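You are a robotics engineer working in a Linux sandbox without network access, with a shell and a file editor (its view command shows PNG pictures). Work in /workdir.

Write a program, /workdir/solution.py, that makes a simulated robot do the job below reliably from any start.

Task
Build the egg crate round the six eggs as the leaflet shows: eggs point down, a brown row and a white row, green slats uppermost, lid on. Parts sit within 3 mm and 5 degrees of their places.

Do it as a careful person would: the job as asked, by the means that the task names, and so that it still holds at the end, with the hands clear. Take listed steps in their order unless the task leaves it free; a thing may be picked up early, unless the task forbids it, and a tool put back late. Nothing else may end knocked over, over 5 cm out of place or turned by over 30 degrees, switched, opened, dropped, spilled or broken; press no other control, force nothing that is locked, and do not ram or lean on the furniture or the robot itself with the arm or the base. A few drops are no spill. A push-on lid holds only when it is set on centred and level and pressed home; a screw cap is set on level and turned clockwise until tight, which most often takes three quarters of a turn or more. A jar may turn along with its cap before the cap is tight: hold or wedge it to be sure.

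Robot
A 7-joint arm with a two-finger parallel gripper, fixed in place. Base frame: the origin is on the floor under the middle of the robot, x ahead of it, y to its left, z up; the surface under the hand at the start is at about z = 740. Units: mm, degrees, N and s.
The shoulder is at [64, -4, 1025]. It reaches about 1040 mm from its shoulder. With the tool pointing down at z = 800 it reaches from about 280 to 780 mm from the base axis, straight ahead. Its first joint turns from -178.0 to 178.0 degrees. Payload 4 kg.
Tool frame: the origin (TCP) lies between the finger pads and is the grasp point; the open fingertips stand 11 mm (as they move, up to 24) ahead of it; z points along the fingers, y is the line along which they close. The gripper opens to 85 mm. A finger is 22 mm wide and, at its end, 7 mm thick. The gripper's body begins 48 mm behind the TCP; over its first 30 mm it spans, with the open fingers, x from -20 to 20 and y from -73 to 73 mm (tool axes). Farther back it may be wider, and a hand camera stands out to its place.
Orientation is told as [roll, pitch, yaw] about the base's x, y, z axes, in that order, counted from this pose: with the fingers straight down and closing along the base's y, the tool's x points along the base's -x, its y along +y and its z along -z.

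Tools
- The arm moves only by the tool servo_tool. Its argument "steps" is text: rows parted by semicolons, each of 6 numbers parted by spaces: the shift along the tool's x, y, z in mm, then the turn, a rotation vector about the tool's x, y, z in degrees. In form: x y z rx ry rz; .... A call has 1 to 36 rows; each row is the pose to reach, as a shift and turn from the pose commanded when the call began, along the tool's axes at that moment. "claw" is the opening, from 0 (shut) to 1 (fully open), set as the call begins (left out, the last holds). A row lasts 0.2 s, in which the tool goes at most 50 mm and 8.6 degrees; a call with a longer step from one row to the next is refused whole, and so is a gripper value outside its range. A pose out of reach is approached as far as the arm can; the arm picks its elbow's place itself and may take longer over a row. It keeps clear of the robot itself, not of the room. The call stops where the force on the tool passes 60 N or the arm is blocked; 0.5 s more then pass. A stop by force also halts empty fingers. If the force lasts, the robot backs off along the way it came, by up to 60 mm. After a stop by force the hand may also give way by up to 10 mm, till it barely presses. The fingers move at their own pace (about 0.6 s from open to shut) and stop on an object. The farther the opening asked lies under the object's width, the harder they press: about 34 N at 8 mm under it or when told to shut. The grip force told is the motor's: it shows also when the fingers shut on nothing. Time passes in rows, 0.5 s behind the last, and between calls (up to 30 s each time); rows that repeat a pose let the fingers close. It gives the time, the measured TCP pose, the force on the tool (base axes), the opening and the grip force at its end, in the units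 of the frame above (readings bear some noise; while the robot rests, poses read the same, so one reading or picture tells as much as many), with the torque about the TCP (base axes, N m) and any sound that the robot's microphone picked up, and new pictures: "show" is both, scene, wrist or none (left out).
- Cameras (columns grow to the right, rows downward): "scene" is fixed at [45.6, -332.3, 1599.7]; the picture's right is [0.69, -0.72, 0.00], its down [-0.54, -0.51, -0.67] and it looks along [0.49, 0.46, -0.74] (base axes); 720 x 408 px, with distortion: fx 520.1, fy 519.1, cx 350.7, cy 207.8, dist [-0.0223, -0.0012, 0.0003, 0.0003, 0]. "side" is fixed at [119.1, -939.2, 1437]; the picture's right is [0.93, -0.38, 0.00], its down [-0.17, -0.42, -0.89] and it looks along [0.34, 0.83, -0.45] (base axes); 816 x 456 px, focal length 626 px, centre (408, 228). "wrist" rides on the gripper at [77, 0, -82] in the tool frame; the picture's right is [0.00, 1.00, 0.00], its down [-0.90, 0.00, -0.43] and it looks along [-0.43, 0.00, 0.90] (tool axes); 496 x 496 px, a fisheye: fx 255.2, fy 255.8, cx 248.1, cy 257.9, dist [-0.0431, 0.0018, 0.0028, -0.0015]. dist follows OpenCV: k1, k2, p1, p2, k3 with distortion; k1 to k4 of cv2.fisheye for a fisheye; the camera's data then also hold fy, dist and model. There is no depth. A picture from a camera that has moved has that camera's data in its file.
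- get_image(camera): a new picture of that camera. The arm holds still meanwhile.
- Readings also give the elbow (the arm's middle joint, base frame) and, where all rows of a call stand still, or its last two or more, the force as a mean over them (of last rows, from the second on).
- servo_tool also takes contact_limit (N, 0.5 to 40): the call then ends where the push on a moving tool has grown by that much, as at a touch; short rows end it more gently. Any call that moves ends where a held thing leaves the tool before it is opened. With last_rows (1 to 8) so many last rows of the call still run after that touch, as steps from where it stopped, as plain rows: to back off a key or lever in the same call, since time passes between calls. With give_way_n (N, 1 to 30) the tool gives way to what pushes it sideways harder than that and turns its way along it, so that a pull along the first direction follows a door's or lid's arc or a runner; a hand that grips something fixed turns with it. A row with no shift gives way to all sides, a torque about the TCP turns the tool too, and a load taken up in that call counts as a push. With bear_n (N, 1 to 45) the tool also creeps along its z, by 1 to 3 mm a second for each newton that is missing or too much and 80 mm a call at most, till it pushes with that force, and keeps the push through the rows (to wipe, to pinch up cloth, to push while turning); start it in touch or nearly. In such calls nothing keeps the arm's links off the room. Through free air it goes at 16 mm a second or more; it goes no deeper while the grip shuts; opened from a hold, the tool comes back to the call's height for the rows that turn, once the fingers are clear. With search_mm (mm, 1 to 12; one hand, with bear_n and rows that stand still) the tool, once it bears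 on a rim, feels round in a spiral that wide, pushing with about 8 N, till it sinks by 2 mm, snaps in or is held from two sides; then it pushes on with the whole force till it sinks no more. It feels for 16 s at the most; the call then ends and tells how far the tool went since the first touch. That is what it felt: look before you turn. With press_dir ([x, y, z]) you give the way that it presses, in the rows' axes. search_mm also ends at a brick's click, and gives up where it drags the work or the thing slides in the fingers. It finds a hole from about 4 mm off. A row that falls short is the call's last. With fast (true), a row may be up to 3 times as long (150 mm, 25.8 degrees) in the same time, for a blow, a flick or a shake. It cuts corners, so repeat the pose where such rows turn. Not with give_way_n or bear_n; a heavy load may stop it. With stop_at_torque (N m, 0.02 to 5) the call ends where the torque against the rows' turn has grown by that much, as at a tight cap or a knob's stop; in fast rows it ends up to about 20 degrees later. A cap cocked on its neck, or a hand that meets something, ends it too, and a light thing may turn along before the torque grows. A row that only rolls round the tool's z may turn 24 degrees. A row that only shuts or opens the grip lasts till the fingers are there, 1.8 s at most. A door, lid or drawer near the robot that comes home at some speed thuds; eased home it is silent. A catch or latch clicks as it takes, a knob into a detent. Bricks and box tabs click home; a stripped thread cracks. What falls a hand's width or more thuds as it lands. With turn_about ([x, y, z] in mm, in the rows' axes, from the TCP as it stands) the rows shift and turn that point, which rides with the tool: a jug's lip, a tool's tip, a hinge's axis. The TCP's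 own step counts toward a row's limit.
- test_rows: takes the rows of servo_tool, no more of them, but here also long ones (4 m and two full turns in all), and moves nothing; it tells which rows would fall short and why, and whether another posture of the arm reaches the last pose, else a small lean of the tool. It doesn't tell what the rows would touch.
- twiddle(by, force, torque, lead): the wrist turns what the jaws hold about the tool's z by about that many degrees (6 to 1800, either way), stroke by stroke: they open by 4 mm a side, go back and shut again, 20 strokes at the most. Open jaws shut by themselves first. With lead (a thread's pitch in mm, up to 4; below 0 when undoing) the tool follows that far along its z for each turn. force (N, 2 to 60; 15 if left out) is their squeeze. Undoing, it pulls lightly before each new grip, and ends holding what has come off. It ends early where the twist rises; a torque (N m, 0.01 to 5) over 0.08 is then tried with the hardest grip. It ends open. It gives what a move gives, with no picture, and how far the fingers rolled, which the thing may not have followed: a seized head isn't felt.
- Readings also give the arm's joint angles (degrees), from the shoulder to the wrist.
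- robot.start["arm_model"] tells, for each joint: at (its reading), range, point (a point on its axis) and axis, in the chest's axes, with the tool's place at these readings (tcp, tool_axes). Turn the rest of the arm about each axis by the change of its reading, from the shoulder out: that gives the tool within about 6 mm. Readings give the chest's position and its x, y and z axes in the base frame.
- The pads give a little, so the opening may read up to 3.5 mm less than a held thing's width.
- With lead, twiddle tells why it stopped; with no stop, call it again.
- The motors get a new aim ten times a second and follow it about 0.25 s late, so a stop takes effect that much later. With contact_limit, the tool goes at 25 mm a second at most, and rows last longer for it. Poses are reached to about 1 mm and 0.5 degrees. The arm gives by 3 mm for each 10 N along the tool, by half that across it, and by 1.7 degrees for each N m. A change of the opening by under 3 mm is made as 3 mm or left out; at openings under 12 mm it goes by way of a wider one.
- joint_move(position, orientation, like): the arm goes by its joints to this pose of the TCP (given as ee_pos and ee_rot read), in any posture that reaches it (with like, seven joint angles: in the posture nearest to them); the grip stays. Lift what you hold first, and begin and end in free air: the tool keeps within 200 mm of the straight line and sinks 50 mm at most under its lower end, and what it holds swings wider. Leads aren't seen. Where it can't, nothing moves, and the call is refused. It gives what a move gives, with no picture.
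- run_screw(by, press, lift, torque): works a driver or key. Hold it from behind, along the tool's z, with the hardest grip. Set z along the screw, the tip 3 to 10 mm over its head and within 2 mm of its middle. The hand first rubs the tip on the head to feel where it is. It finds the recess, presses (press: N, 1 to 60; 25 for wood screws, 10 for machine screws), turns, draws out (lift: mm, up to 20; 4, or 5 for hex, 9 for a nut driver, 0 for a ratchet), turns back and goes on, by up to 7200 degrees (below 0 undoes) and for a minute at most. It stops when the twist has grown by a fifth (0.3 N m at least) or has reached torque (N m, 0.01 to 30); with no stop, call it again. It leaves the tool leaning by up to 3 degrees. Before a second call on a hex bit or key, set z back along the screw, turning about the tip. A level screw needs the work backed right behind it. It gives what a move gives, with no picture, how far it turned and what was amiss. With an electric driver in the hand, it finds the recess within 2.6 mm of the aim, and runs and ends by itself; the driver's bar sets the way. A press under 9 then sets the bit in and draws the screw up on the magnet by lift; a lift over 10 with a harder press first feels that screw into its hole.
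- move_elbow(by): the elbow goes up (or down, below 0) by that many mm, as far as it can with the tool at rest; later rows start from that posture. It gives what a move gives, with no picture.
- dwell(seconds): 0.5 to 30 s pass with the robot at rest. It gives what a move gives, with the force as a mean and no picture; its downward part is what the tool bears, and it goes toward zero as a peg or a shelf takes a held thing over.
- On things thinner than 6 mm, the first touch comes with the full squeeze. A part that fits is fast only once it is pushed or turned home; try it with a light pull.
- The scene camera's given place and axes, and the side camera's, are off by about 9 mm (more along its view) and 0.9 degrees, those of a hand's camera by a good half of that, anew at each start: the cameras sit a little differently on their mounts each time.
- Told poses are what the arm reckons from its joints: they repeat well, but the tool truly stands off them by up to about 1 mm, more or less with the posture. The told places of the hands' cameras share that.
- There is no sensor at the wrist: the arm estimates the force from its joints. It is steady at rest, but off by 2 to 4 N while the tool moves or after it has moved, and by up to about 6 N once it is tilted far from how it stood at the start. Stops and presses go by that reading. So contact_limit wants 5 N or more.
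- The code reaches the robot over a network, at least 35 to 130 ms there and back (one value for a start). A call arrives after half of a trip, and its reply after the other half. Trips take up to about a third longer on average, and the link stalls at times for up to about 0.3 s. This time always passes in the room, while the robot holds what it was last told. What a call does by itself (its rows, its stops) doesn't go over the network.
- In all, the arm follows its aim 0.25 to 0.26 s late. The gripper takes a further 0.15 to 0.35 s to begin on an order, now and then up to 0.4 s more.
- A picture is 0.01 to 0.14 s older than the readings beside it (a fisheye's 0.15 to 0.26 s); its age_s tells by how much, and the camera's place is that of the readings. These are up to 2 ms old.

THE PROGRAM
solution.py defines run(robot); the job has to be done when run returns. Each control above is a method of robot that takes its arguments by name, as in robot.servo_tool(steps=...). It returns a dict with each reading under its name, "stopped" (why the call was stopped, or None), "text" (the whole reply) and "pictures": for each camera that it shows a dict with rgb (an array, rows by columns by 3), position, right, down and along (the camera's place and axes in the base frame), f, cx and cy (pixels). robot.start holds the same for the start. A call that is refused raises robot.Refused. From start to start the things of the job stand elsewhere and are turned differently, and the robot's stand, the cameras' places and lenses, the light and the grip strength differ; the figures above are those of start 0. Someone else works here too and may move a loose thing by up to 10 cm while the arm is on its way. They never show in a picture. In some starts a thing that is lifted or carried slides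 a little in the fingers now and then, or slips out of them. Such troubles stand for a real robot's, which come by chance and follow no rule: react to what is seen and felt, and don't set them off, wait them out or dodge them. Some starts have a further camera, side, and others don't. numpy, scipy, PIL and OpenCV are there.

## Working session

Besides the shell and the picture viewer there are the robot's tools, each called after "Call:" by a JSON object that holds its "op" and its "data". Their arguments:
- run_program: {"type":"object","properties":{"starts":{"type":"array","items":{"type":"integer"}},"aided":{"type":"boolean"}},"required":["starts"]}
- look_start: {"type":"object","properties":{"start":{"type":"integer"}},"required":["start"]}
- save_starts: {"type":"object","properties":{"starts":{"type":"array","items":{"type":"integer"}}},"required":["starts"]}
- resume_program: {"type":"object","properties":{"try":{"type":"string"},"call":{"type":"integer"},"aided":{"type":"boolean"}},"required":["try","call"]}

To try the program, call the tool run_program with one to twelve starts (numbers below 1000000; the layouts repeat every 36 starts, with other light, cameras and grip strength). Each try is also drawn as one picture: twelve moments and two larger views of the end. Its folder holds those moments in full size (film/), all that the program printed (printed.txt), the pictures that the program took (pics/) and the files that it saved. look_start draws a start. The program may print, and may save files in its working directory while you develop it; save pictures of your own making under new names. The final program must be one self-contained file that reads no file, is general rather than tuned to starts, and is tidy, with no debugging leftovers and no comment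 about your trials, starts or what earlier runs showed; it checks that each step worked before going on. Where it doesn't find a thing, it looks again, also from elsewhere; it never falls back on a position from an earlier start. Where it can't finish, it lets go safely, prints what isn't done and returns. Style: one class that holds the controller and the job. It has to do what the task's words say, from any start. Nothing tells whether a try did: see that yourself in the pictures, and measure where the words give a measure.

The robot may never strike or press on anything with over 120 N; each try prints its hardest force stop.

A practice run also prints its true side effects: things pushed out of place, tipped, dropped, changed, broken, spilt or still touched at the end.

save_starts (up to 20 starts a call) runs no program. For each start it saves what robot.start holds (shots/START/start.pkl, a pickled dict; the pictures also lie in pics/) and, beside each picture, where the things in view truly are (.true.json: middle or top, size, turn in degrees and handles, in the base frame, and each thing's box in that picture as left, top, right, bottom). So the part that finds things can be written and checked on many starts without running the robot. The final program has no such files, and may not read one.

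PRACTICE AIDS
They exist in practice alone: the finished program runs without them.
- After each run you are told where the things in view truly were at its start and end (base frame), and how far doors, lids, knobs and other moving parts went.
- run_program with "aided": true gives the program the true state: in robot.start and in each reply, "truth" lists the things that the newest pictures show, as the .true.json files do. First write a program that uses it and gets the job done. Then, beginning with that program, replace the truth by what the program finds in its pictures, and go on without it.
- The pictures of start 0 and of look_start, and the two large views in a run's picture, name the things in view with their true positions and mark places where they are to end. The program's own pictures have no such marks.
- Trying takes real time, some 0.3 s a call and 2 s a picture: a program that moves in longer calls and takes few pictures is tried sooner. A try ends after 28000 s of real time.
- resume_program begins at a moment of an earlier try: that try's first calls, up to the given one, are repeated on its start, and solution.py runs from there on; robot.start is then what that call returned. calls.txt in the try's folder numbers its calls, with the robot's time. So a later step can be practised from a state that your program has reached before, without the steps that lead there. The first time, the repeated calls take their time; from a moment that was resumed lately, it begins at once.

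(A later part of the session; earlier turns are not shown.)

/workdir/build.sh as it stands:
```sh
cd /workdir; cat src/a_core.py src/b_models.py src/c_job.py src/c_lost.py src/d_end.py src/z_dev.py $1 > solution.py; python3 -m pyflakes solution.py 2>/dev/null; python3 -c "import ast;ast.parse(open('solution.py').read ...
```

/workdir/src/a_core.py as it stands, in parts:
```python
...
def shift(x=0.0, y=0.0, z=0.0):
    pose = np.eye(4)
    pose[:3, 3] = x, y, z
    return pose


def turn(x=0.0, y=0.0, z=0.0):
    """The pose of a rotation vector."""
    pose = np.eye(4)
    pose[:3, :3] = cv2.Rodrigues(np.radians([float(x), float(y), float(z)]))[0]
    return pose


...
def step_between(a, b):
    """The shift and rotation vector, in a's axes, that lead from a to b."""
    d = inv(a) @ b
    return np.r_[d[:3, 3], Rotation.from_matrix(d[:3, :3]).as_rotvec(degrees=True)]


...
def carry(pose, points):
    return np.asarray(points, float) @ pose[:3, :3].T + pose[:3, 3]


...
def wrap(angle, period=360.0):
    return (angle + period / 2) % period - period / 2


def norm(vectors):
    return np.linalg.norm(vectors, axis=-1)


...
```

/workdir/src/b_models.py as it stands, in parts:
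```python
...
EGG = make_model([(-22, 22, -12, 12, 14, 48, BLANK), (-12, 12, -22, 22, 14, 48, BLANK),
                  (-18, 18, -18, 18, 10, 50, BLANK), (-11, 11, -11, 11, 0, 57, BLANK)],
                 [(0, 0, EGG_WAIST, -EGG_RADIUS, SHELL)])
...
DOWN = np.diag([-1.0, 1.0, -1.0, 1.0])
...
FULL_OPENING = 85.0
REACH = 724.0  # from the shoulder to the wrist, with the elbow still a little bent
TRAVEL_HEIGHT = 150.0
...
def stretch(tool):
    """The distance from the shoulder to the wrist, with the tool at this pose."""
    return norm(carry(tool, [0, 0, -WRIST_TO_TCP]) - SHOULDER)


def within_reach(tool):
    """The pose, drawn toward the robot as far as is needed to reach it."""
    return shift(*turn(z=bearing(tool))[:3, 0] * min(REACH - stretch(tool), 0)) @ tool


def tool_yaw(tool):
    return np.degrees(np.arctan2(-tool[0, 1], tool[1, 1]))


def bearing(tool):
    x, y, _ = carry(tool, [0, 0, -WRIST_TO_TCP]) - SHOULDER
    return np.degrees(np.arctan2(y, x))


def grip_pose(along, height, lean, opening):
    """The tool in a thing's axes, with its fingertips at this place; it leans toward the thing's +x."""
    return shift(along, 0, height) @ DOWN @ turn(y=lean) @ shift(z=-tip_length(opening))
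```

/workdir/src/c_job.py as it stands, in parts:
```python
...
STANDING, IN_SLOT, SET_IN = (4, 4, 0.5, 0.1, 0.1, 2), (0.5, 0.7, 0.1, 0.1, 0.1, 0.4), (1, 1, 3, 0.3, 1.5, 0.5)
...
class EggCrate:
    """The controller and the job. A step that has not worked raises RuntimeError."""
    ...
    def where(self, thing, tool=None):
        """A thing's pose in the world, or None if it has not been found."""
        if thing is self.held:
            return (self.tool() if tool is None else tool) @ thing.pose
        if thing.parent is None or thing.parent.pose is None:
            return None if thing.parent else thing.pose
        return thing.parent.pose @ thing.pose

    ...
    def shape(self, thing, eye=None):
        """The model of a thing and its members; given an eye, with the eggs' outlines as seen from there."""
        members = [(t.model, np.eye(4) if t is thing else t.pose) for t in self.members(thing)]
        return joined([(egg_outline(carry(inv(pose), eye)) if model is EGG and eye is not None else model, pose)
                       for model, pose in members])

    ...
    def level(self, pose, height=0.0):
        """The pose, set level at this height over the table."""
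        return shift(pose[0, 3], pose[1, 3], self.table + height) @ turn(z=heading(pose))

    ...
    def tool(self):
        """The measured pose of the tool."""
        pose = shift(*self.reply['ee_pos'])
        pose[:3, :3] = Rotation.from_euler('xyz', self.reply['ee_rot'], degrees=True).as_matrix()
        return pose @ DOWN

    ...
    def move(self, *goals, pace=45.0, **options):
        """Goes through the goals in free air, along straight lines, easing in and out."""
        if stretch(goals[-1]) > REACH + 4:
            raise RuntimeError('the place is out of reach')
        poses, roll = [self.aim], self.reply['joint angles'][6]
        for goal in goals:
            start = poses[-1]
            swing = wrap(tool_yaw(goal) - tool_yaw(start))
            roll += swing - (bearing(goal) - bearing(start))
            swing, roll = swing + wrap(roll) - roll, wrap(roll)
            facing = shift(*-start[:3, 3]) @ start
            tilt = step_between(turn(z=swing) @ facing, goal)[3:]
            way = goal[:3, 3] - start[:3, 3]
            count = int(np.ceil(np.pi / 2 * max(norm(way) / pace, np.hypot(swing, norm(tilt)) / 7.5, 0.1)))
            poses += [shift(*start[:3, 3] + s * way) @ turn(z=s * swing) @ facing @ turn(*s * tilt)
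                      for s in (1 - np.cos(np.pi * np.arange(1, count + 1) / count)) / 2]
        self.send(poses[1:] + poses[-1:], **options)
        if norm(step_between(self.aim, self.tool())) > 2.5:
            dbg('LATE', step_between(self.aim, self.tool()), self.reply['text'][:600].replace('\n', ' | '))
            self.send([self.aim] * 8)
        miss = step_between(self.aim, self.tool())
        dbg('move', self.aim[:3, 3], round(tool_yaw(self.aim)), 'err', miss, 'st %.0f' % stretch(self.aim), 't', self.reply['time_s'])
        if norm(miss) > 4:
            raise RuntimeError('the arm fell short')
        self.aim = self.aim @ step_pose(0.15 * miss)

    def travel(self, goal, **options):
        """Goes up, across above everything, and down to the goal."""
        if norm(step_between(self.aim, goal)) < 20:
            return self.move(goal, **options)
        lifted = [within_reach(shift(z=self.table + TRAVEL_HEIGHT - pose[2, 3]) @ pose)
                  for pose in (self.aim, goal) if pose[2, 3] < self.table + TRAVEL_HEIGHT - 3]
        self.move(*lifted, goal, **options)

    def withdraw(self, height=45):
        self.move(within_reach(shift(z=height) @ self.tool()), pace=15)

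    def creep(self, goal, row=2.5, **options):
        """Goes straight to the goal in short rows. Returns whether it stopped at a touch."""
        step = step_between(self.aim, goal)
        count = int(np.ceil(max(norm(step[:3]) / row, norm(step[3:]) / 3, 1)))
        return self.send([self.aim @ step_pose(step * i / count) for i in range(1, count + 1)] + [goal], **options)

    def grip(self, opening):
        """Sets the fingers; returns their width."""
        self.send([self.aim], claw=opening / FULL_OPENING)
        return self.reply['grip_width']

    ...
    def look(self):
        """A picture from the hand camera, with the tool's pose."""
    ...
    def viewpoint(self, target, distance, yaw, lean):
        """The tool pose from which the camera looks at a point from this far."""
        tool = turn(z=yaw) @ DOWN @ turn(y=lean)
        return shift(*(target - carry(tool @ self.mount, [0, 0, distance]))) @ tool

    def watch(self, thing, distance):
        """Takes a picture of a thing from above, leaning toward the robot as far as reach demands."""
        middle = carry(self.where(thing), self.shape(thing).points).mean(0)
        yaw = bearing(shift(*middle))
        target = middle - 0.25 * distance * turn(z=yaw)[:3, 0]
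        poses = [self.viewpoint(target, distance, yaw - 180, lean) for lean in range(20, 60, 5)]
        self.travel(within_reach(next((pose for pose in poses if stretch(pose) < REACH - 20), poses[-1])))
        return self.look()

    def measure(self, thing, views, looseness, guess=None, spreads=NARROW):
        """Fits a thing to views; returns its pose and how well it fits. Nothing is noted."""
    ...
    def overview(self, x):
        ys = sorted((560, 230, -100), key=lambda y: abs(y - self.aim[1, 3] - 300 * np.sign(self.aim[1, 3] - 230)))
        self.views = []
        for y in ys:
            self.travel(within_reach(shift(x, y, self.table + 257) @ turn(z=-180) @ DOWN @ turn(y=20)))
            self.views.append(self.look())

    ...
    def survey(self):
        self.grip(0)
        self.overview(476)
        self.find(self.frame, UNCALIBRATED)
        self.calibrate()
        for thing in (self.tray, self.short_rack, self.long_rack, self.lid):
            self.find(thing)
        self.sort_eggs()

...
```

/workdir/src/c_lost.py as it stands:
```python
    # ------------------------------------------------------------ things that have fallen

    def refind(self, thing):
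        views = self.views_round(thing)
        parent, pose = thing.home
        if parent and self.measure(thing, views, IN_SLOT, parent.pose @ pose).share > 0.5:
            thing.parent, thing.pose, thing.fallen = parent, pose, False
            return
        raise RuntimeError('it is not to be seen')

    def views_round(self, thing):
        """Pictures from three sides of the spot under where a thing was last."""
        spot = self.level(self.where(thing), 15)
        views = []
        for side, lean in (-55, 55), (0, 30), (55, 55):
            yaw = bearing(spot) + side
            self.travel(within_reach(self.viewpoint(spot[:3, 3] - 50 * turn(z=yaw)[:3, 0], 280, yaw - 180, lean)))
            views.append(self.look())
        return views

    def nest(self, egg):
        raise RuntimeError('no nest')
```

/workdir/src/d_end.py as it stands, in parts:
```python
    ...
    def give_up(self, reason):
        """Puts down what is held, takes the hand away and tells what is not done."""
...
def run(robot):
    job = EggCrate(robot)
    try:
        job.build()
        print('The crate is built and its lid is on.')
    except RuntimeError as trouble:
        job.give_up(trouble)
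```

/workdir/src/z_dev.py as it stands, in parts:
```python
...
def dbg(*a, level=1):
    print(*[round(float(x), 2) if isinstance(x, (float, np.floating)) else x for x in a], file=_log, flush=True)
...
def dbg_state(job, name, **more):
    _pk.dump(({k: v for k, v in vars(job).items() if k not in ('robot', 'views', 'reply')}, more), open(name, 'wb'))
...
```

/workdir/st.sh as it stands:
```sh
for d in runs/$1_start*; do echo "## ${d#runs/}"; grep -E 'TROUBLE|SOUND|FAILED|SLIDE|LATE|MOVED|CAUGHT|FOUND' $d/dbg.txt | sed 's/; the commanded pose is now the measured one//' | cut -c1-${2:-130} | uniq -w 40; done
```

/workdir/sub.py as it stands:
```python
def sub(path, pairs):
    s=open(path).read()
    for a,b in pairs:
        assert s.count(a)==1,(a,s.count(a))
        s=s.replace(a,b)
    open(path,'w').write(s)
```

```bash
cd /workdir && python3 - <<'E'
import pickle
for i in range(24):
    s=pickle.load(open(f'shots/{i}/start.pkl','rb'))
    print(i,s['ee_pos'],s['ee_rot'],s['joint angles'],s['elbow'],s['chest position'],list(s['pictures']))
import pprint; pprint.pprint(s['arm_model'],width=200); print(s.keys())
E
sh st.sh 015 400
```

```text
0 [354.0, 312.5, 1045.0] [0.0, 0.0, 0.0] [41.4, 17.3, -7.1, 86.1, 2.1, 76.7, 131.4] [157.0, 78.1, 1427.0] [0.1, -0.1, 1024.8] ['scene', 'wrist', 'side']
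1 [482.8, 32.8, 1045.9] [-0.1, 0.2, 0.3] [-35.6, 28.3, -63.3, 85.5, 25.4, 81.9, 151.8] [213.0, -120.9, 1397.9] [0.0, 0.0, 1024.9] ['scene', 'wrist', 'side']
2 [377.5, -320.8, 997.5] [0.0, 0.0, 0.0] [-43.6, 21.8, 2.6, 88.4, -1.0, 69.8, -133.6] [168.9, -111.9, 1415.0] [-0.0, 0.1, 1024.9] ['scene', 'wrist', 'side']
3 [504.2, -202.6, 996.1] [0.0, 0.0, 0.0] [-1.7, 29.2, 37.1, 82.0, -17.7, 74.7, -140.0] [268.1, -13.1, 1390.1] [0.1, -0.0, 1024.6] ['scene', 'wrist', 'side']
4 [463.3, -284.0, 1047.0] [0.0, 0.0, 0.0] [-19.3, 26.6, 26.6, 73.7, -11.7, 82.3, -135.1] [238.2, -69.1, 1399.9] [-0.1, 0.1, 1024.7] ['scene', 'wrist', 'side']
5 [505.1, -116.5, 1013.4] [0.0, -0.1, -0.1] [14.1, 25.7, 44.2, 86.0, -18.2, 75.6, -148.3] [242.0, 38.0, 1401.8] [-0.0, -0.1, 1024.9] ['scene', 'wrist', 'side']
6 [475.5, 263.0, 1030.7] [0.0, 0.0, -0.1] [22.2, 27.0, -16.4, 75.2, 7.5, 78.9, 141.6] [237.8, 65.8, 1400.1] [0.0, -0.1, 1024.6] ['scene', 'wrist', 'side']
7 [460.4, -193.6, 1080.5] [0.0, 0.0, 0.0] [4.3, 21.3, 45.5, 79.2, -15.1, 85.7, -139.7] [216.9, 4.7, 1415.1] [-0.1, -0.0, 1025.0] ['scene', 'wrist', 'side']
8 [460.1, -14.2, 1090.2] [0.0, -0.2, -0.1] [125.7, -43.3, 77.7, 86.4, 43.2, 100.8, 137.7] [234.0, -225.1, 1335.0] [-0.1, -0.2, 1024.7] ['scene', 'wrist', 'side']
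9 [480.2, 254.2, 988.8] [0.0, 0.0, -0.1] [13.7, 30.3, -28.5, 80.5, 14.6, 72.8, 136.8] [265.1, 43.9, 1389.9] [0.0, 0.1, 1024.8] ['scene', 'wrist', 'side']
10 [436.6, -144.0, 1082.3] [0.0, 0.0, -0.1] [-2.2, 12.8, 24.4, 86.1, -5.3, 82.3, -153.3] [155.0, -9.9, 1435.1] [0.1, 0.1, 1024.8] ['scene', 'wrist', 'side']
11 [449.6, 305.7, 1048.7] [0.1, -0.1, -0.1] [33.0, 26.2, -8.3, 72.2, 3.7, 81.7, 139.0] [218.0, 96.2, 1403.1] [0.2, -0.0, 1024.8] ['scene', 'wrist', 'side']
12 [460.4, -206.9, 1070.1] [0.0, 0.0, 0.0] [0.4, 21.9, 42.2, 79.6, -14.6, 84.1, -138.8] [221.1, -6.1, 1413.8] [-0.1, -0.2, 1024.8] ['scene', 'wrist', 'side']
13 [455.5, -296.0, 1048.8] [0.0, 0.0, -0.1] [-22.2, 26.5, 24.5, 73.2, -10.8, 82.5, -134.2] [234.1, -77.0, 1400.0] [0.1, -0.2, 1024.8] ['scene', 'wrist', 'side']
14 [346.1, -302.5, 1072.9] [0.0, 0.0, 0.0] [-46.5, 14.6, 0.4, 84.5, -0.1, 80.9, -133.1] [129.0, -80.9, 1432.1] [0.2, 0.2, 1024.8] ['scene', 'wrist', 'side']
15 [303.8, 323.4, 1072.2] [-0.1, -0.1, -0.1] [52.4, 13.1, -0.6, 86.6, 0.3, 80.4, 126.9] [122.0, 72.1, 1434.8] [0.1, 0.1, 1025.0] ['scene', 'wrist', 'side']
16 [323.1, 308.0, 1060.7] [0.0, 0.0, 0.0] [46.8, 13.5, -3.3, 88.3, 0.8, 78.3, 129.9] [131.0, 68.0, 1433.9] [-0.0, 0.0, 1025.0] ['scene', 'wrist', 'side']
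17 [425.7, 187.6, 1011.3] [-0.1, -0.1, 0.0] [-4.2, 21.4, -43.6, 93.1, 15.5, 71.7, 137.6] [208.8, -18.2, 1418.0] [-0.1, 0.1, 1024.9] ['scene', 'wrist', 'side']
18 [310.7, 338.7, 1039.6] [0.0, 0.0, 0.0] [52.0, 16.3, -1.8, 88.4, 0.5, 75.3, 126.2] [137.1, 89.9, 1429.0] [0.0, -0.1, 1024.8] ['scene', 'wrist', 'side']
19 [305.1, 308.4, 1003.3] [0.1, 0.0, 0.0] [46.4, 14.4, -6.3, 98.1, 1.7, 67.5, 126.9] [135.9, 70.9, 1433.1] [-0.1, -0.0, 1024.7] ['scene', 'wrist', 'side']
20 [473.0, 225.2, 1002.8] [0.1, -0.1, 0.0] [8.1, 27.5, -31.9, 83.2, 14.7, 73.5, 138.7] [249.9, 21.1, 1400.0] [0.0, -0.1, 1024.7] ['scene', 'wrist', 'side']
21 [361.9, 283.5, 1024.8] [0.0, 0.0, -0.2] [38.0, 16.1, -6.6, 91.7, 1.9, 72.4, 134.9] [155.0, 67.0, 1429.1] [0.1, 0.1, 1024.9] ['scene', 'wrist', 'side']
22 [487.3, -75.5, 999.1] [-0.1, 0.0, 0.0] [37.7, 37.7, 81.9, 93.3, -37.6, 82.4, -132.2] [273.9, 151.9, 1354.0] [-0.1, 0.2, 1024.8] ['scene', 'wrist', 'side']
23 [443.9, -119.6, 1091.4] [0.0, 0.0, -0.1] [-2.5, 12.3, 19.3, 84.6, -4.1, 83.8, -158.2] [150.9, -10.0, 1434.9] [-0.2, 0.1, 1024.7] ['scene', 'wrist', 'side']
{'at': [-2.48, 12.29, 19.28, 84.63, -4.05, 83.77, -158.24],
 'axis': [[0.0, 0.0, 1.0], [0.0432, 0.9991, 0.0], [-0.2126, 0.0092, -0.9771], [0.3632, 0.9291, -0.0703], [-0.9231, 0.369, 0.1085], [0.3712, 0.9286, 0.0], [0.0, 0.0, 1.0]],
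 'point': [[60.0, 0.0, -128.4], [59.8, -5.4, 0.0], [104.2, -13.7, 205.6], [151.3, -9.7, 410.7], [346.0, -80.7, 387.6], [443.8, -119.6, 376.1], [443.9, -119.4, 208.6]],
 'range': [[-175.0, 175.0], [-126.0, 126.0], [-175.0, 175.0], [2.0, 145.0], [-175.0, 175.0], [-117.0, 117.0], [-175.0, 175.0]],
 'slides': [False, False, False, False, False, False, False],
 'tcp': [443.9, -119.4, 66.6],
 'tool_axes': [[-1.0, 0.0006, 0.0], [0.0006, 1.0, 0.0], [0.0, 0.0, -1.0]]}
dict_keys(['stopped', 'text', 'time_s', 'ee_pos', 'ee_rot', 'ft_force', 'torque', 'grip_width', 'grasp_force', 'joint angles', 'elbow', 'chest position', 'chest axes', 'pictures', 'arm_model'])
## 015_start10
SOUND heard: thud t 111.2
LATE [ -6.53 -63.98  16.02 -15.27  11.44  21.12] time_s: 127.3 | ee_pos: [380.9, 80.4, 911.3] | ee_rot: [0.1, 41.6, 156.6] | ft_force: [-0.3, 1.4, 0.6] | torque: [-0.24, -0.03, -0.21] | grip_width: 0.0 | grasp_force: 19.9 | joint angles: [36.9, 13.8, -16.1, 145.0, 80.9, 44.6, -147.7] | elbow: [142.1, 55.2, 1433.9] | out of reach, approached as far as the arm can: row 7 (row 7: joint 4 at its end (
TROUBLE the arm fell short
LATE [-26.65  -6.14  31.66   2.98  -0.47  -6.3 ] time_s: 135.1 | ee_pos: [384.5, 85.8, 914.7] | ee_rot: [2.7, 41.0, 165.0] | ft_force: [-0.8, 0.8, 0.5] | torque: [-0.13, -0.32, -0.05] | grip_width: 60.3 | grasp_force: 0.0 | joint angles: [-8.5, 41.4, -86.0, 144.7, 82.9, 85.3, -148.6] | elbow: [329.0, -51.0, 1343.9] | out of reach, approached as far as the arm can: row 1 (row 1: joint 4 at its end 
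## 015_start11
## 015_start15
SOUND heard: thud t 102.1
LATE [  68.31   56.99   19.84  113.88   -4.1  -119.48] time_s: 248.9 | ee_pos: [534.6, 451.9, 928.9] | ee_rot: [0.2, 32.3, -31.1] | ft_force: [-0.9, -1.6, 1.0] | torque: [0.05, -0.33, -0.13] | grip_width: 0.0 | grasp_force: 27.5 | joint angles: [30.8, 75.7, 7.4, 2.5, 141.4, -114.8, -71.7] | elbow: [413.1, 203.9, 1128.0] | out of reach, approached as far as the arm can: row 1 (row 1: joint 4 at its
TROUBLE the arm fell short
LATE [-31.87  18.32  33.11   0.18   0.14   0.  ] time_s: 255.0 | ee_pos: [533.1, 451.6, 929.0] | ee_rot: [0.0, 32.4, -31.1] | ft_force: [-0.8, -1.7, 1.0] | torque: [0.08, -0.36, -0.16] | grip_width: 60.1 | grasp_force: 0.0 | joint angles: [31.0, 74.9, 7.5, 4.5, 141.6, -114.0, -70.9] | elbow: [411.0, 204.9, 1133.2] | out of reach, approached as far as the arm can: row 1 (row 1: joint 4 at its end (
## 015_start8
LATE [  1.44 259.33  -0.11   0.26   0.02   0.15] time_s: 15.8 | ee_pos: [477.1, 300.7, 997.7] | ee_rot: [-0.3, 20.0, 179.8] | ft_force: [0.2, -2.5, -0.2] | torque: [0.33, -0.31, 0.32] | grip_width: 0.0 | grasp_force: 23.7 | joint angles: [175.3, -45.3, 94.8, 95.9, 65.8, 81.4, -89.1] | elbow: [355.0, -11.9, 1325.0] | out of reach, approached as far as the arm can: row 4 (row 4: joint 1 at its end (
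## 015_start9
LATE [  74.4    52.13   28.17  120.49   -2.22 -123.8 ] time_s: 254.5 | ee_pos: [497.7, 457.6, 925.3] | ee_rot: [-0.1, 33.5, -21.0] | ft_force: [-2.0, 1.4, -0.1] | torque: [-0.07, -0.33, 0.16] | grip_width: 0.0 | grasp_force: 34.7 | joint angles: [33.8, 75.4, 6.1, 4.7, 143.8, -117.6, -64.3] | elbow: [401.8, 222.0, 1130.0] | out of reach, approached as far as the arm can: row 1 (row 1: joint 6 at it
TROUBLE the arm fell short
LATE [-34.8   16.05  31.09   0.24   0.01  -0.37] time_s: 260.4 | ee_pos: [496.8, 456.5, 925.1] | ee_rot: [-0.1, 33.5, -20.6] | ft_force: [-1.1, 2.0, 0.1] | torque: [-0.02, -0.34, 0.21] | grip_width: 60.4 | grasp_force: 0.0 | joint angles: [33.8, 75.3, 5.2, 5.0, 144.8, -117.6, -63.8] | elbow: [401.0, 222.0, 1131.0] | out of reach, approached as far as the arm can: row 1 (row 1: joint 6 at its end (
```

```bash
cd /workdir && cp -r src src_bak3 && python3 - <<'E'
from sub import sub
sub('src/c_job.py',[
("""        poses, roll = [self.aim], self.reply['joint angles'][6]
        for goal in goals:
            start = poses[-1]
            swing = wrap(tool_yaw(goal) - tool_yaw(start))
            roll += swing - (bearing(goal) - bearing(start))
            swing, roll = swing + wrap(roll) - roll, wrap(roll)
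""","""        poses = [self.aim]
        for goal in goals:
            start = poses[-1]
            swing = wrist_roll(goal) + bearing(goal) - wrist_roll(start) - bearing(start)
"""),
("""        if norm(miss) > 4:
            raise RuntimeError('the arm fell short')
""","""        if norm(miss) > 4:
            self.creep(self.tool(), row=20)
            raise RuntimeError('the arm fell short')
"""),
("""    def withdraw(self, height=45):
""","""    def unwind(self):
        \"\"\"Takes the arm into its working posture, with the elbow up and the hand high over the table.\"\"\"
        if self.aim[2, 3] < self.table + 230:
            self.withdraw(self.table + 240 - self.aim[2, 3])
        for x, z in (450, 1050), (400, 1100), (350, 1050):
            try:
                self.reply = self.robot.joint_move(position=[x, 80, z], orientation=[0, 20, 180],
                                                   like=[15, 5, 0, 105, 0, 50, -15])
            except self.robot.Refused as refusal:
                dbg('TROUBLE unwind', refusal)
                continue
            self.aim = self.tool()
            dbg('unwound', self.reply['text'][:500].replace('\\n', ' | '))
            return

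    def withdraw(self, height=45):
"""),
("""        self.grip(0)
        self.overview(476)
""","""        self.grip(0)
        self.unwind()
        self.overview(476)
"""),
])
sub('src/b_models.py',[
("""def grip_pose(""",'''def wrist_roll(tool):
    """About where the last joint stands; it cannot pass from one end of this range to the other."""
    return wrap(tool_yaw(tool) - bearing(tool) + 180)


def grip_pose('''),
])
E
cat > x5.py <<'E'

def run(robot):
    j=EggCrate(robot)
    try:
        j.grip(0); j.unwind()
        dbg(step_between(j.aim, shift(450,80,1050)@turn(z=180)@DOWN@turn(y=20)))
        j.overview(476)
        dbg(j.reply['joint angles'])
    except RuntimeError as e: dbg('TROUBLE',e)
E
sh build.sh x5.py
```

```text
(no output)
```

Call:
{"op": "run_program", "data": {"starts": [8,22,2,18], "aided": true}}

```text
start 8: the program ran to its end; ended at 19 s after 8 calls; force stops 0; side effects: none; picture: runs/016_start8/film.png
truly, at the start (base frame, mm): egg crate frame middle [616.0, 228.0, 786.0], turned -83.0 degrees; long slat middle [527.0, 468.0, 763.0], turned -92.0 degrees; short slat middle [465.0, 18.0, 763.0], turned -89.0 degrees; long slat middle [571.0, 466.0, 763.0], turned -92.0 degrees; short slat middle [509.0, 18.0, 763.0], turned -89.0 degrees; long slat middle [615.0, 464.0, 763.0], turned -92.0 degrees; short slat middle [553.0, 19.0, 763.0], turned -89.0 degrees; long slat middle [659.0, 462.0, 763.0], turned -92.0 degrees; short slat middle [597.0, 20.0, 763.0], turned -89.0 degrees; long divider middle [703.0, 460.0, 762.0], turned -92.0 degrees; cross divider middle [641.0, 20.0, 762.0], turned -89.0 degrees; cross divider middle [685.0, 21.0, 762.0], turned -89.0 degrees; brown egg middle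 [670.0, -110.0, 776.0], turned -88.0 degrees; brown egg middle [746.0, -107.0, 776.0], turned -88.0 degrees; brown egg middle [822.0, -104.0, 776.0], turned -88.0 degrees; white egg middle [673.0, -186.0, 776.0], turned -88.0 degrees
truly, at the end (base frame, mm): egg crate frame middle [616.0, 228.0, 786.0], turned -83.0 degrees; long slat middle [527.0, 468.0, 763.0], turned -92.0 degrees; short slat middle [465.0, 18.0, 763.0], turned -89.0 degrees; long slat middle [571.0, 466.0, 763.0], turned -92.0 degrees; short slat middle [509.0, 18.0, 763.0], turned -89.0 degrees; long slat middle [615.0, 464.0, 763.0], turned -92.0 degrees; short slat middle [553.0, 19.0, 763.0], turned -89.0 degrees; long slat middle [659.0, 462.0, 763.0], turned -92.0 degrees; short slat middle [597.0, 20.0, 763.0], turned -89.0 degrees; long divider middle [703.0, 460.0, 762.0], turned -92.0 degrees; cross divider middle [641.0, 20.0, 762.0], turned -89.0 degrees; cross divider middle [685.0, 21.0, 762.0], turned -89.0 degrees; brown egg middle [670.0, -110.0, 776.0], turned -88.0 degrees; brown egg middle [746.0, -107.0, 776.0], turned -88.0 degrees; brown egg middle [822.0, -104.0, 776.0], turned -88.0 degrees; white egg middle [673.0, -186.0, 776.0], turned -88.0 degrees

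start 22: the program ran to its end; ended at 17 s after 8 calls; force stops 0; side effects: none; picture: runs/016_start22/film.png
truly, at the start (base frame, mm): egg crate frame middle [686.0, 249.0, 786.0], turned -80.0 degrees; long slat middle [564.0, 466.0, 763.0], turned -86.0 degrees; short slat middle [469.0, 35.0, 763.0], turned -93.0 degrees; long slat middle [607.0, 469.0, 763.0], turned -86.0 degrees; short slat middle [513.0, 32.0, 763.0], turned -93.0 degrees; long slat middle [651.0, 472.0, 763.0], turned -86.0 degrees; short slat middle [557.0, 30.0, 763.0], turned -93.0 degrees; long slat middle [695.0, 475.0, 763.0], turned -86.0 degrees; short slat middle [601.0, 27.0, 763.0], turned -93.0 degrees; long divider middle [739.0, 478.0, 762.0], turned -86.0 degrees; cross divider middle [645.0, 25.0, 762.0], turned -93.0 degrees; cross divider middle [689.0, 23.0, 762.0], turned -93.0 degrees; brown egg middle [537.0, -136.0, 776.0], turned -84.0 degrees; brown egg middle [613.0, -128.0, 776.0], turned -84.0 degrees; brown egg middle [689.0, -119.0, 776.0], turned -84.0 degrees; white egg middle [546.0, -211.0, 776.0], turned -84.0 degrees
truly, at the end (base frame, mm): egg crate frame middle [686.0, 249.0, 786.0], turned -80.0 degrees; long slat middle [564.0, 466.0, 763.0], turned -86.0 degrees; short slat middle [469.0, 35.0, 763.0], turned -93.0 degrees; long slat middle [607.0, 469.0, 763.0], turned -86.0 degrees; short slat middle [513.0, 32.0, 763.0], turned -93.0 degrees; long slat middle [651.0, 472.0, 763.0], turned -86.0 degrees; short slat middle [557.0, 30.0, 763.0], turned -93.0 degrees; long slat middle [695.0, 475.0, 763.0], turned -86.0 degrees; short slat middle [601.0, 27.0, 763.0], turned -93.0 degrees; long divider middle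 [739.0, 478.0, 762.0], turned -86.0 degrees; cross divider middle [645.0, 25.0, 762.0], turned -93.0 degrees; cross divider middle [689.0, 23.0, 762.0], turned -93.0 degrees; brown egg middle [537.0, -136.0, 776.0], turned -84.0 degrees; brown egg middle [613.0, -128.0, 776.0], turned -84.0 degrees; brown egg middle [689.0, -119.0, 776.0], turned -84.0 degrees; white egg middle [546.0, -211.0, 776.0], turned -84.0 degrees

start 2: the program ran to its end; ended at 17 s after 8 calls; force stops 0; side effects: none; picture: runs/016_start2/film.png
truly, at the start (base frame, mm): egg crate frame middle [652.0, 232.0, 786.0], turned -98.0 degrees; long slat middle [519.0, 455.0, 763.0], turned -85.0 degrees; short slat middle [540.0, 45.0, 763.0], turned -90.0 degrees; long slat middle [563.0, 459.0, 763.0], turned -85.0 degrees; short slat middle [584.0, 45.0, 763.0], turned -90.0 degrees; long slat middle [606.0, 463.0, 763.0], turned -85.0 degrees; short slat middle [628.0, 45.0, 763.0], turned -90.0 degrees; long slat middle [650.0, 467.0, 763.0], turned -85.0 degrees; short slat middle [672.0, 45.0, 763.0], turned -90.0 degrees; long divider middle [694.0, 471.0, 762.0], turned -85.0 degrees; cross divider middle [716.0, 45.0, 762.0], turned -90.0 degrees; cross divider middle [760.0, 45.0, 762.0], turned -90.0 degrees; brown egg middle [675.0, -69.0, 776.0], turned -108.0 degrees; brown egg middle [748.0, -92.0, 776.0], turned -108.0 degrees; brown egg middle [820.0, -115.0, 776.0], turned -108.0 degrees; white egg middle [652.0, -141.0, 776.0], turned -108.0 degrees
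truly, at the end (base frame, mm): egg crate frame middle [652.0, 232.0, 786.0], turned -98.0 degrees; long slat middle [519.0, 455.0, 763.0], turned -85.0 degrees; short slat middle [540.0, 45.0, 763.0], turned -90.0 degrees; long slat middle [563.0, 459.0, 763.0], turned -85.0 degrees; short slat middle [584.0, 45.0, 763.0], turned -90.0 degrees; long slat middle [606.0, 463.0, 763.0], turned -85.0 degrees; short slat middle [628.0, 45.0, 763.0], turned -90.0 degrees; long slat middle [650.0, 467.0, 763.0], turned -85.0 degrees; short slat middle [672.0, 45.0, 763.0], turned -90.0 degrees; long divider middle [694.0, 471.0, 762.0], turned -85.0 degrees; cross divider middle [716.0, 45.0, 762.0], turned -90.0 degrees; cross divider middle [760.0, 45.0, 762.0], turned -90.0 degrees; brown egg middle [675.0, -69.0, 776.0], turned -108.0 degrees; brown egg middle [748.0, -92.0, 776.0], turned -108.0 degrees; brown egg middle [820.0, -115.0, 776.0], turned -108.0 degrees; white egg middle [652.0, -141.0, 776.0], turned -108.0 degrees

start 18: the program ran to its end; ended at 19 s after 8 calls; force stops 0; side effects: none; picture: runs/016_start18/film.png
truly, at the start (base frame, mm): egg crate frame middle [625.0, 229.0, 786.0], turned -95.0 degrees; long slat middle [442.0, 456.0, 763.0], turned -92.0 degrees; short slat middle [540.0, 45.0, 763.0], turned -90.0 degrees; long slat middle [486.0, 454.0, 763.0], turned -92.0 degrees; short slat middle [584.0, 45.0, 763.0], turned -90.0 degrees; long slat middle [530.0, 453.0, 763.0], turned -92.0 degrees; short slat middle [628.0, 45.0, 763.0], turned -90.0 degrees; long slat middle [574.0, 452.0, 763.0], turned -92.0 degrees; short slat middle [672.0, 45.0, 763.0], turned -90.0 degrees; long divider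 middle [618.0, 450.0, 762.0], turned -92.0 degrees; cross divider middle [716.0, 45.0, 762.0], turned -90.0 degrees; cross divider middle [760.0, 45.0, 762.0], turned -90.0 degrees; brown egg middle [507.0, -103.0, 776.0], turned -81.0 degrees; brown egg middle [582.0, -91.0, 776.0], turned -81.0 degrees; brown egg middle [657.0, -78.0, 776.0], turned -81.0 degrees; white egg middle [519.0, -178.0, 776.0], turned -81.0 degrees
truly, at the end (base frame, mm): egg crate frame middle [625.0, 229.0, 786.0], turned -95.0 degrees; long slat middle [442.0, 456.0, 763.0], turned -92.0 degrees; short slat middle [540.0, 45.0, 763.0], turned -90.0 degrees; long slat middle [486.0, 454.0, 763.0], turned -92.0 degrees; short slat middle [584.0, 45.0, 763.0], turned -90.0 degrees; long slat middle [530.0, 453.0, 763.0], turned -92.0 degrees; short slat middle [628.0, 45.0, 763.0], turned -90.0 degrees; long slat middle [574.0, 452.0, 763.0], turned -92.0 degrees; short slat middle [672.0, 45.0, 763.0], turned -90.0 degrees; long divider middle [618.0, 450.0, 762.0], turned -92.0 degrees; cross divider middle [716.0, 45.0, 762.0], turned -90.0 degrees; cross divider middle [760.0, 45.0, 762.0], turned -90.0 degrees; brown egg middle [507.0, -103.0, 776.0], turned -81.0 degrees; brown egg middle [582.0, -91.0, 776.0], turned -81.0 degrees; brown egg middle [657.0, -78.0, 776.0], turned -81.0 degrees; white egg middle [519.0, -178.0, 776.0], turned -81.0 degrees
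```

```bash
cd /workdir && for d in runs/016*; do echo $d; cut -c1-420 $d/dbg.txt; done
```

```text
runs/016_start18
unwound time_s: 9.6 | ee_pos: [449.9, 80.0, 1049.6] | ee_rot: [0.2, 20.1, -179.8] | ft_force: [0.9, -0.6, 0.6] | torque: [0.24, -0.03, 0.05] | grip_width: 0.0 | grasp_force: 21.9 | joint angles: [23.2, -0.4, 7.5, 110.0, 7.1, 51.2, -19.0] | elbow: [60.0, -5.9, 1446.0] | chest position: [0.0, -0.1, 1024.8] | chest axes: [[1.0, 0.0, 0.0], [0.0, 1.0, 0.0], [0.0, 0.0, 1.0]]
[ 0.23  0.   -0.34  0.13 -0.1   0.19]
move [ 475.97 -100.01  996.96] 180 err [-0.5   0.39  0.31  0.03 -0.3   0.27] st 418 t 11.8
move [475.99 230.03 996.97] -180 err [-0.04 -0.07 -0.47 -0.07 -0.26  0.33] st 467 t 15.1
move [475.98 560.04 997.02] 180 err [ 1.13 -0.26 -0.42 -0.06 -0.32  0.28] st 692 t 18.5
[62.7, 51.0, 6.4, 38.9, 12.1, 80.2, -60.4]
runs/016_start2
unwound time_s: 8.0 | ee_pos: [450.0, 80.2, 1049.8] | ee_rot: [-0.1, 20.0, 179.9] | ft_force: [0.5, 0.0, 1.2] | torque: [0.08, -0.06, -0.12] | grip_width: 0.0 | grasp_force: 23.1 | joint angles: [3.5, 0.2, -11.9, 109.3, 6.6, 51.4, -18.7] | elbow: [60.2, -5.0, 1446.1] | chest position: [-0.0, 0.1, 1024.9] | chest axes: [[1.0, 0.0, 0.0], [0.0, 1.0, 0.0], [0.0, 0.0, 1.0]]
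[ 0.07  0.2  -0.19 -0.07 -0.   -0.09]
move [ 476.03 -100.04  997.01] 180 err [ 0.45  0.96 -0.14 -0.13 -0.2  -0.09] st 418 t 10.2
move [475.98 230.01 997.01] -180 err [ 0.01 -0.09  0.01 -0.31 -0.17 -0.08] st 467 t 13.6
move [476.01 560.03 997.01] -180 err [-1.15  0.03 -0.09 -0.03  0.16  0.12] st 692 t 17.0
[58.3, 50.9, -8.6, 40.2, 25.0, 80.5, -65.6]
runs/016_start22
unwound time_s: 7.9 | ee_pos: [450.2, 80.7, 1050.0] | ee_rot: [-0.1, 20.3, 179.9] | ft_force: [-2.6, 1.7, 0.9] | torque: [-0.21, -0.33, -0.03] | grip_width: 0.0 | grasp_force: 18.5 | joint angles: [23.4, -0.5, 7.7, 110.1, 6.9, 51.0, -19.1] | elbow: [59.1, -6.0, 1446.0] | chest position: [-0.1, 0.2, 1024.8] | chest axes: [[1.0, 0.0, 0.0], [0.0, 1.0, 0.0], [0.0, 0.0, 1.0]]
[-0.19  0.7  -0.07 -0.07 -0.3  -0.09]
move [ 476.01 -100.04  996.95] 180 err [-0.2   0.86  0.52 -0.17 -0.2   0.01] st 418 t 10.1
move [476.02 230.03 997.04] -180 err [-0.57  0.63  0.05 -0.21 -0.17 -0.09] st 467 t 13.3
move [476.04 560.03 997.  ] -180 err [-1.71  0.13 -0.1  -0.18 -0.24 -0.08] st 692 t 16.5
[63.0, 50.8, 6.5, 39.8, 12.2, 79.7, -60.4]
runs/016_start8
unwound time_s: 10.1 | ee_pos: [450.0, 80.6, 1049.5] | ee_rot: [0.2, 20.0, -179.9] | ft_force: [-0.1, -2.8, -0.5] | torque: [0.33, -0.24, 0.38] | grip_width: 0.0 | grasp_force: 24.0 | joint angles: [23.6, -0.3, 7.9, 109.8, 7.0, 51.4, -19.1] | elbow: [60.9, -5.9, 1446.0] | chest position: [-0.1, -0.2, 1024.7] | chest axes: [[1.0, 0.0, 0.0], [0.0, 1.0, 0.0], [0.0, 0.0, 1.0]]
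[ 0.17  0.6  -0.47  0.17 -0.    0.09]
move [476.   -99.96 997.05] -180 err [-0.24  0.74  0.07  0.23  0.    0.09] st 419 t 12.3
move [475.98 230.03 997.03] 180 err [ 0.02 -0.17 -0.6   0.23  0.1  -0.02] st 467 t 15.7
move [475.98 559.96 997.04] 180 err [ 0.28  0.66 -0.71  0.26  0.09  0.08] st 692 t 19.0
[63.0, 50.3, 6.7, 40.6, 12.1, 78.8, -60.5]
```

```bash
cd /workdir && python3 - <<'E'
from sub import sub
sub('src/c_job.py',[
("""        for x, z in (450, 1050), (400, 1100), (350, 1050):
            try:
                self.reply = self.robot.joint_move(position=[x, 80, z], orientation=[0, 20, 180],
                                                   like=[15, 5, 0, 105, 0, 50, -15])
""","""        for x in (520, 450, 380):
            try:
                self.reply = self.robot.joint_move(position=[x, 80, self.table + 290], orientation=[0, 10, 180],
                                                   like=[10, 20, 0, 85, 0, 65, -10])
"""),
("""            dbg('unwound', self.reply['text'][:500].replace('\\n', ' | '))
""","""            dbg('unwound', self.reply['joint angles'])
"""),
("""    def watch(self, thing, distance):
        \"\"\"Takes a picture of a thing from above, leaning toward the robot as far as reach demands.\"\"\"
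        middle = carry(self.where(thing), self.shape(thing).points).mean(0)
        yaw = bearing(shift(*middle))
        target = middle - 0.25 * distance * turn(z=yaw)[:3, 0]
        poses = [self.viewpoint(target, distance, yaw - 180, lean) for lean in range(20, 60, 5)]
        self.travel(within_reach(next((pose for pose in poses if stretch(pose) < REACH - 20), poses[-1])))
        return self.look()
""","""    def look_at(self, point, distance, nearer=0.0, aside=0.0):
        \"\"\"Takes a picture of a point from above, leaning toward the robot as far as reach demands.\"\"\"
        yaw = bearing(shift(*point))
        target = point + carry(turn(z=yaw), [-0.25 * distance - nearer, aside, 0])
        poses = [self.viewpoint(target, distance, yaw - 180, lean) for lean in range(20, 60, 5)]
        self.travel(within_reach(next((pose for pose in poses if stretch(pose) < REACH - 20), poses[-1])))
        return self.look()

    def watch(self, thing, distance):
        return self.look_at(carry(self.where(thing), self.shape(thing).points).mean(0), distance)
"""),
])
sub('src/b_models.py',[
('''    """The pose, drawn toward the robot as far as is needed to reach it."""
    return shift(*turn(z=bearing(tool))[:3, 0] * min(REACH - stretch(tool), 0)) @ tool
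''','''    """The pose, moved toward the robot or away from it as far as is needed to reach it."""
    return shift(*turn(z=bearing(tool))[:3, 0] * (np.clip(stretch(tool), FOLDED, REACH) - stretch(tool))) @ tool
'''),
("REACH = 724.0  # from the shoulder to the wrist, with the elbow still a little bent","FOLDED, REACH = 330.0, 724.0  # the least and the most from the shoulder to the wrist"),
])
open('src/c_lost.py','w').write('''    # ------------------------------------------------------------ things that have fallen

    def refind(self, thing):
        views = self.views_round(thing)
        parent, pose = thing.home
        dbg_drop(self, thing, views)
        if parent and self.measure(thing, views, IN_SLOT, parent.pose @ pose).share > 0.5 and thing.model is not EGG:
            thing.parent, thing.pose, thing.fallen = parent, pose, False
            dbg('FOUND at home')
            return
        raise KeyError('it is not to be seen')

    def views_round(self, thing):
        """Pictures from three sides of the spot under where a thing was last."""
        spot = self.level(self.where(thing), 15)[:3, 3]
        return [self.look_at(spot, 230, nearer, aside) for nearer, aside in ((60, -110), (-30, 0), (60, 110))]

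    def nest(self, egg):
        raise KeyError('no nest')

''')
open('src/z_dev.py','a').write('''_drops = []
def dbg_drop(job, thing, views):
    _drops.append(0)
    vs = [Record(**{k: x for k, x in vars(v).items() if k != 'image'}) for v in views]
    dbg_state(job, 'drop%d.pkl' % len(_drops), views=vs, index=[i for i, t in enumerate(job.things) if t is thing][0], truth=[t for v in views for t in v.truth or []])
''')
sub('src/d_end.py',[("""        job.give_up(trouble)
""","""        job.give_up(trouble)
    except KeyError as e: dbg('FAILED', e)
""")])
E
sh build.sh
```

```text
(no output)
```

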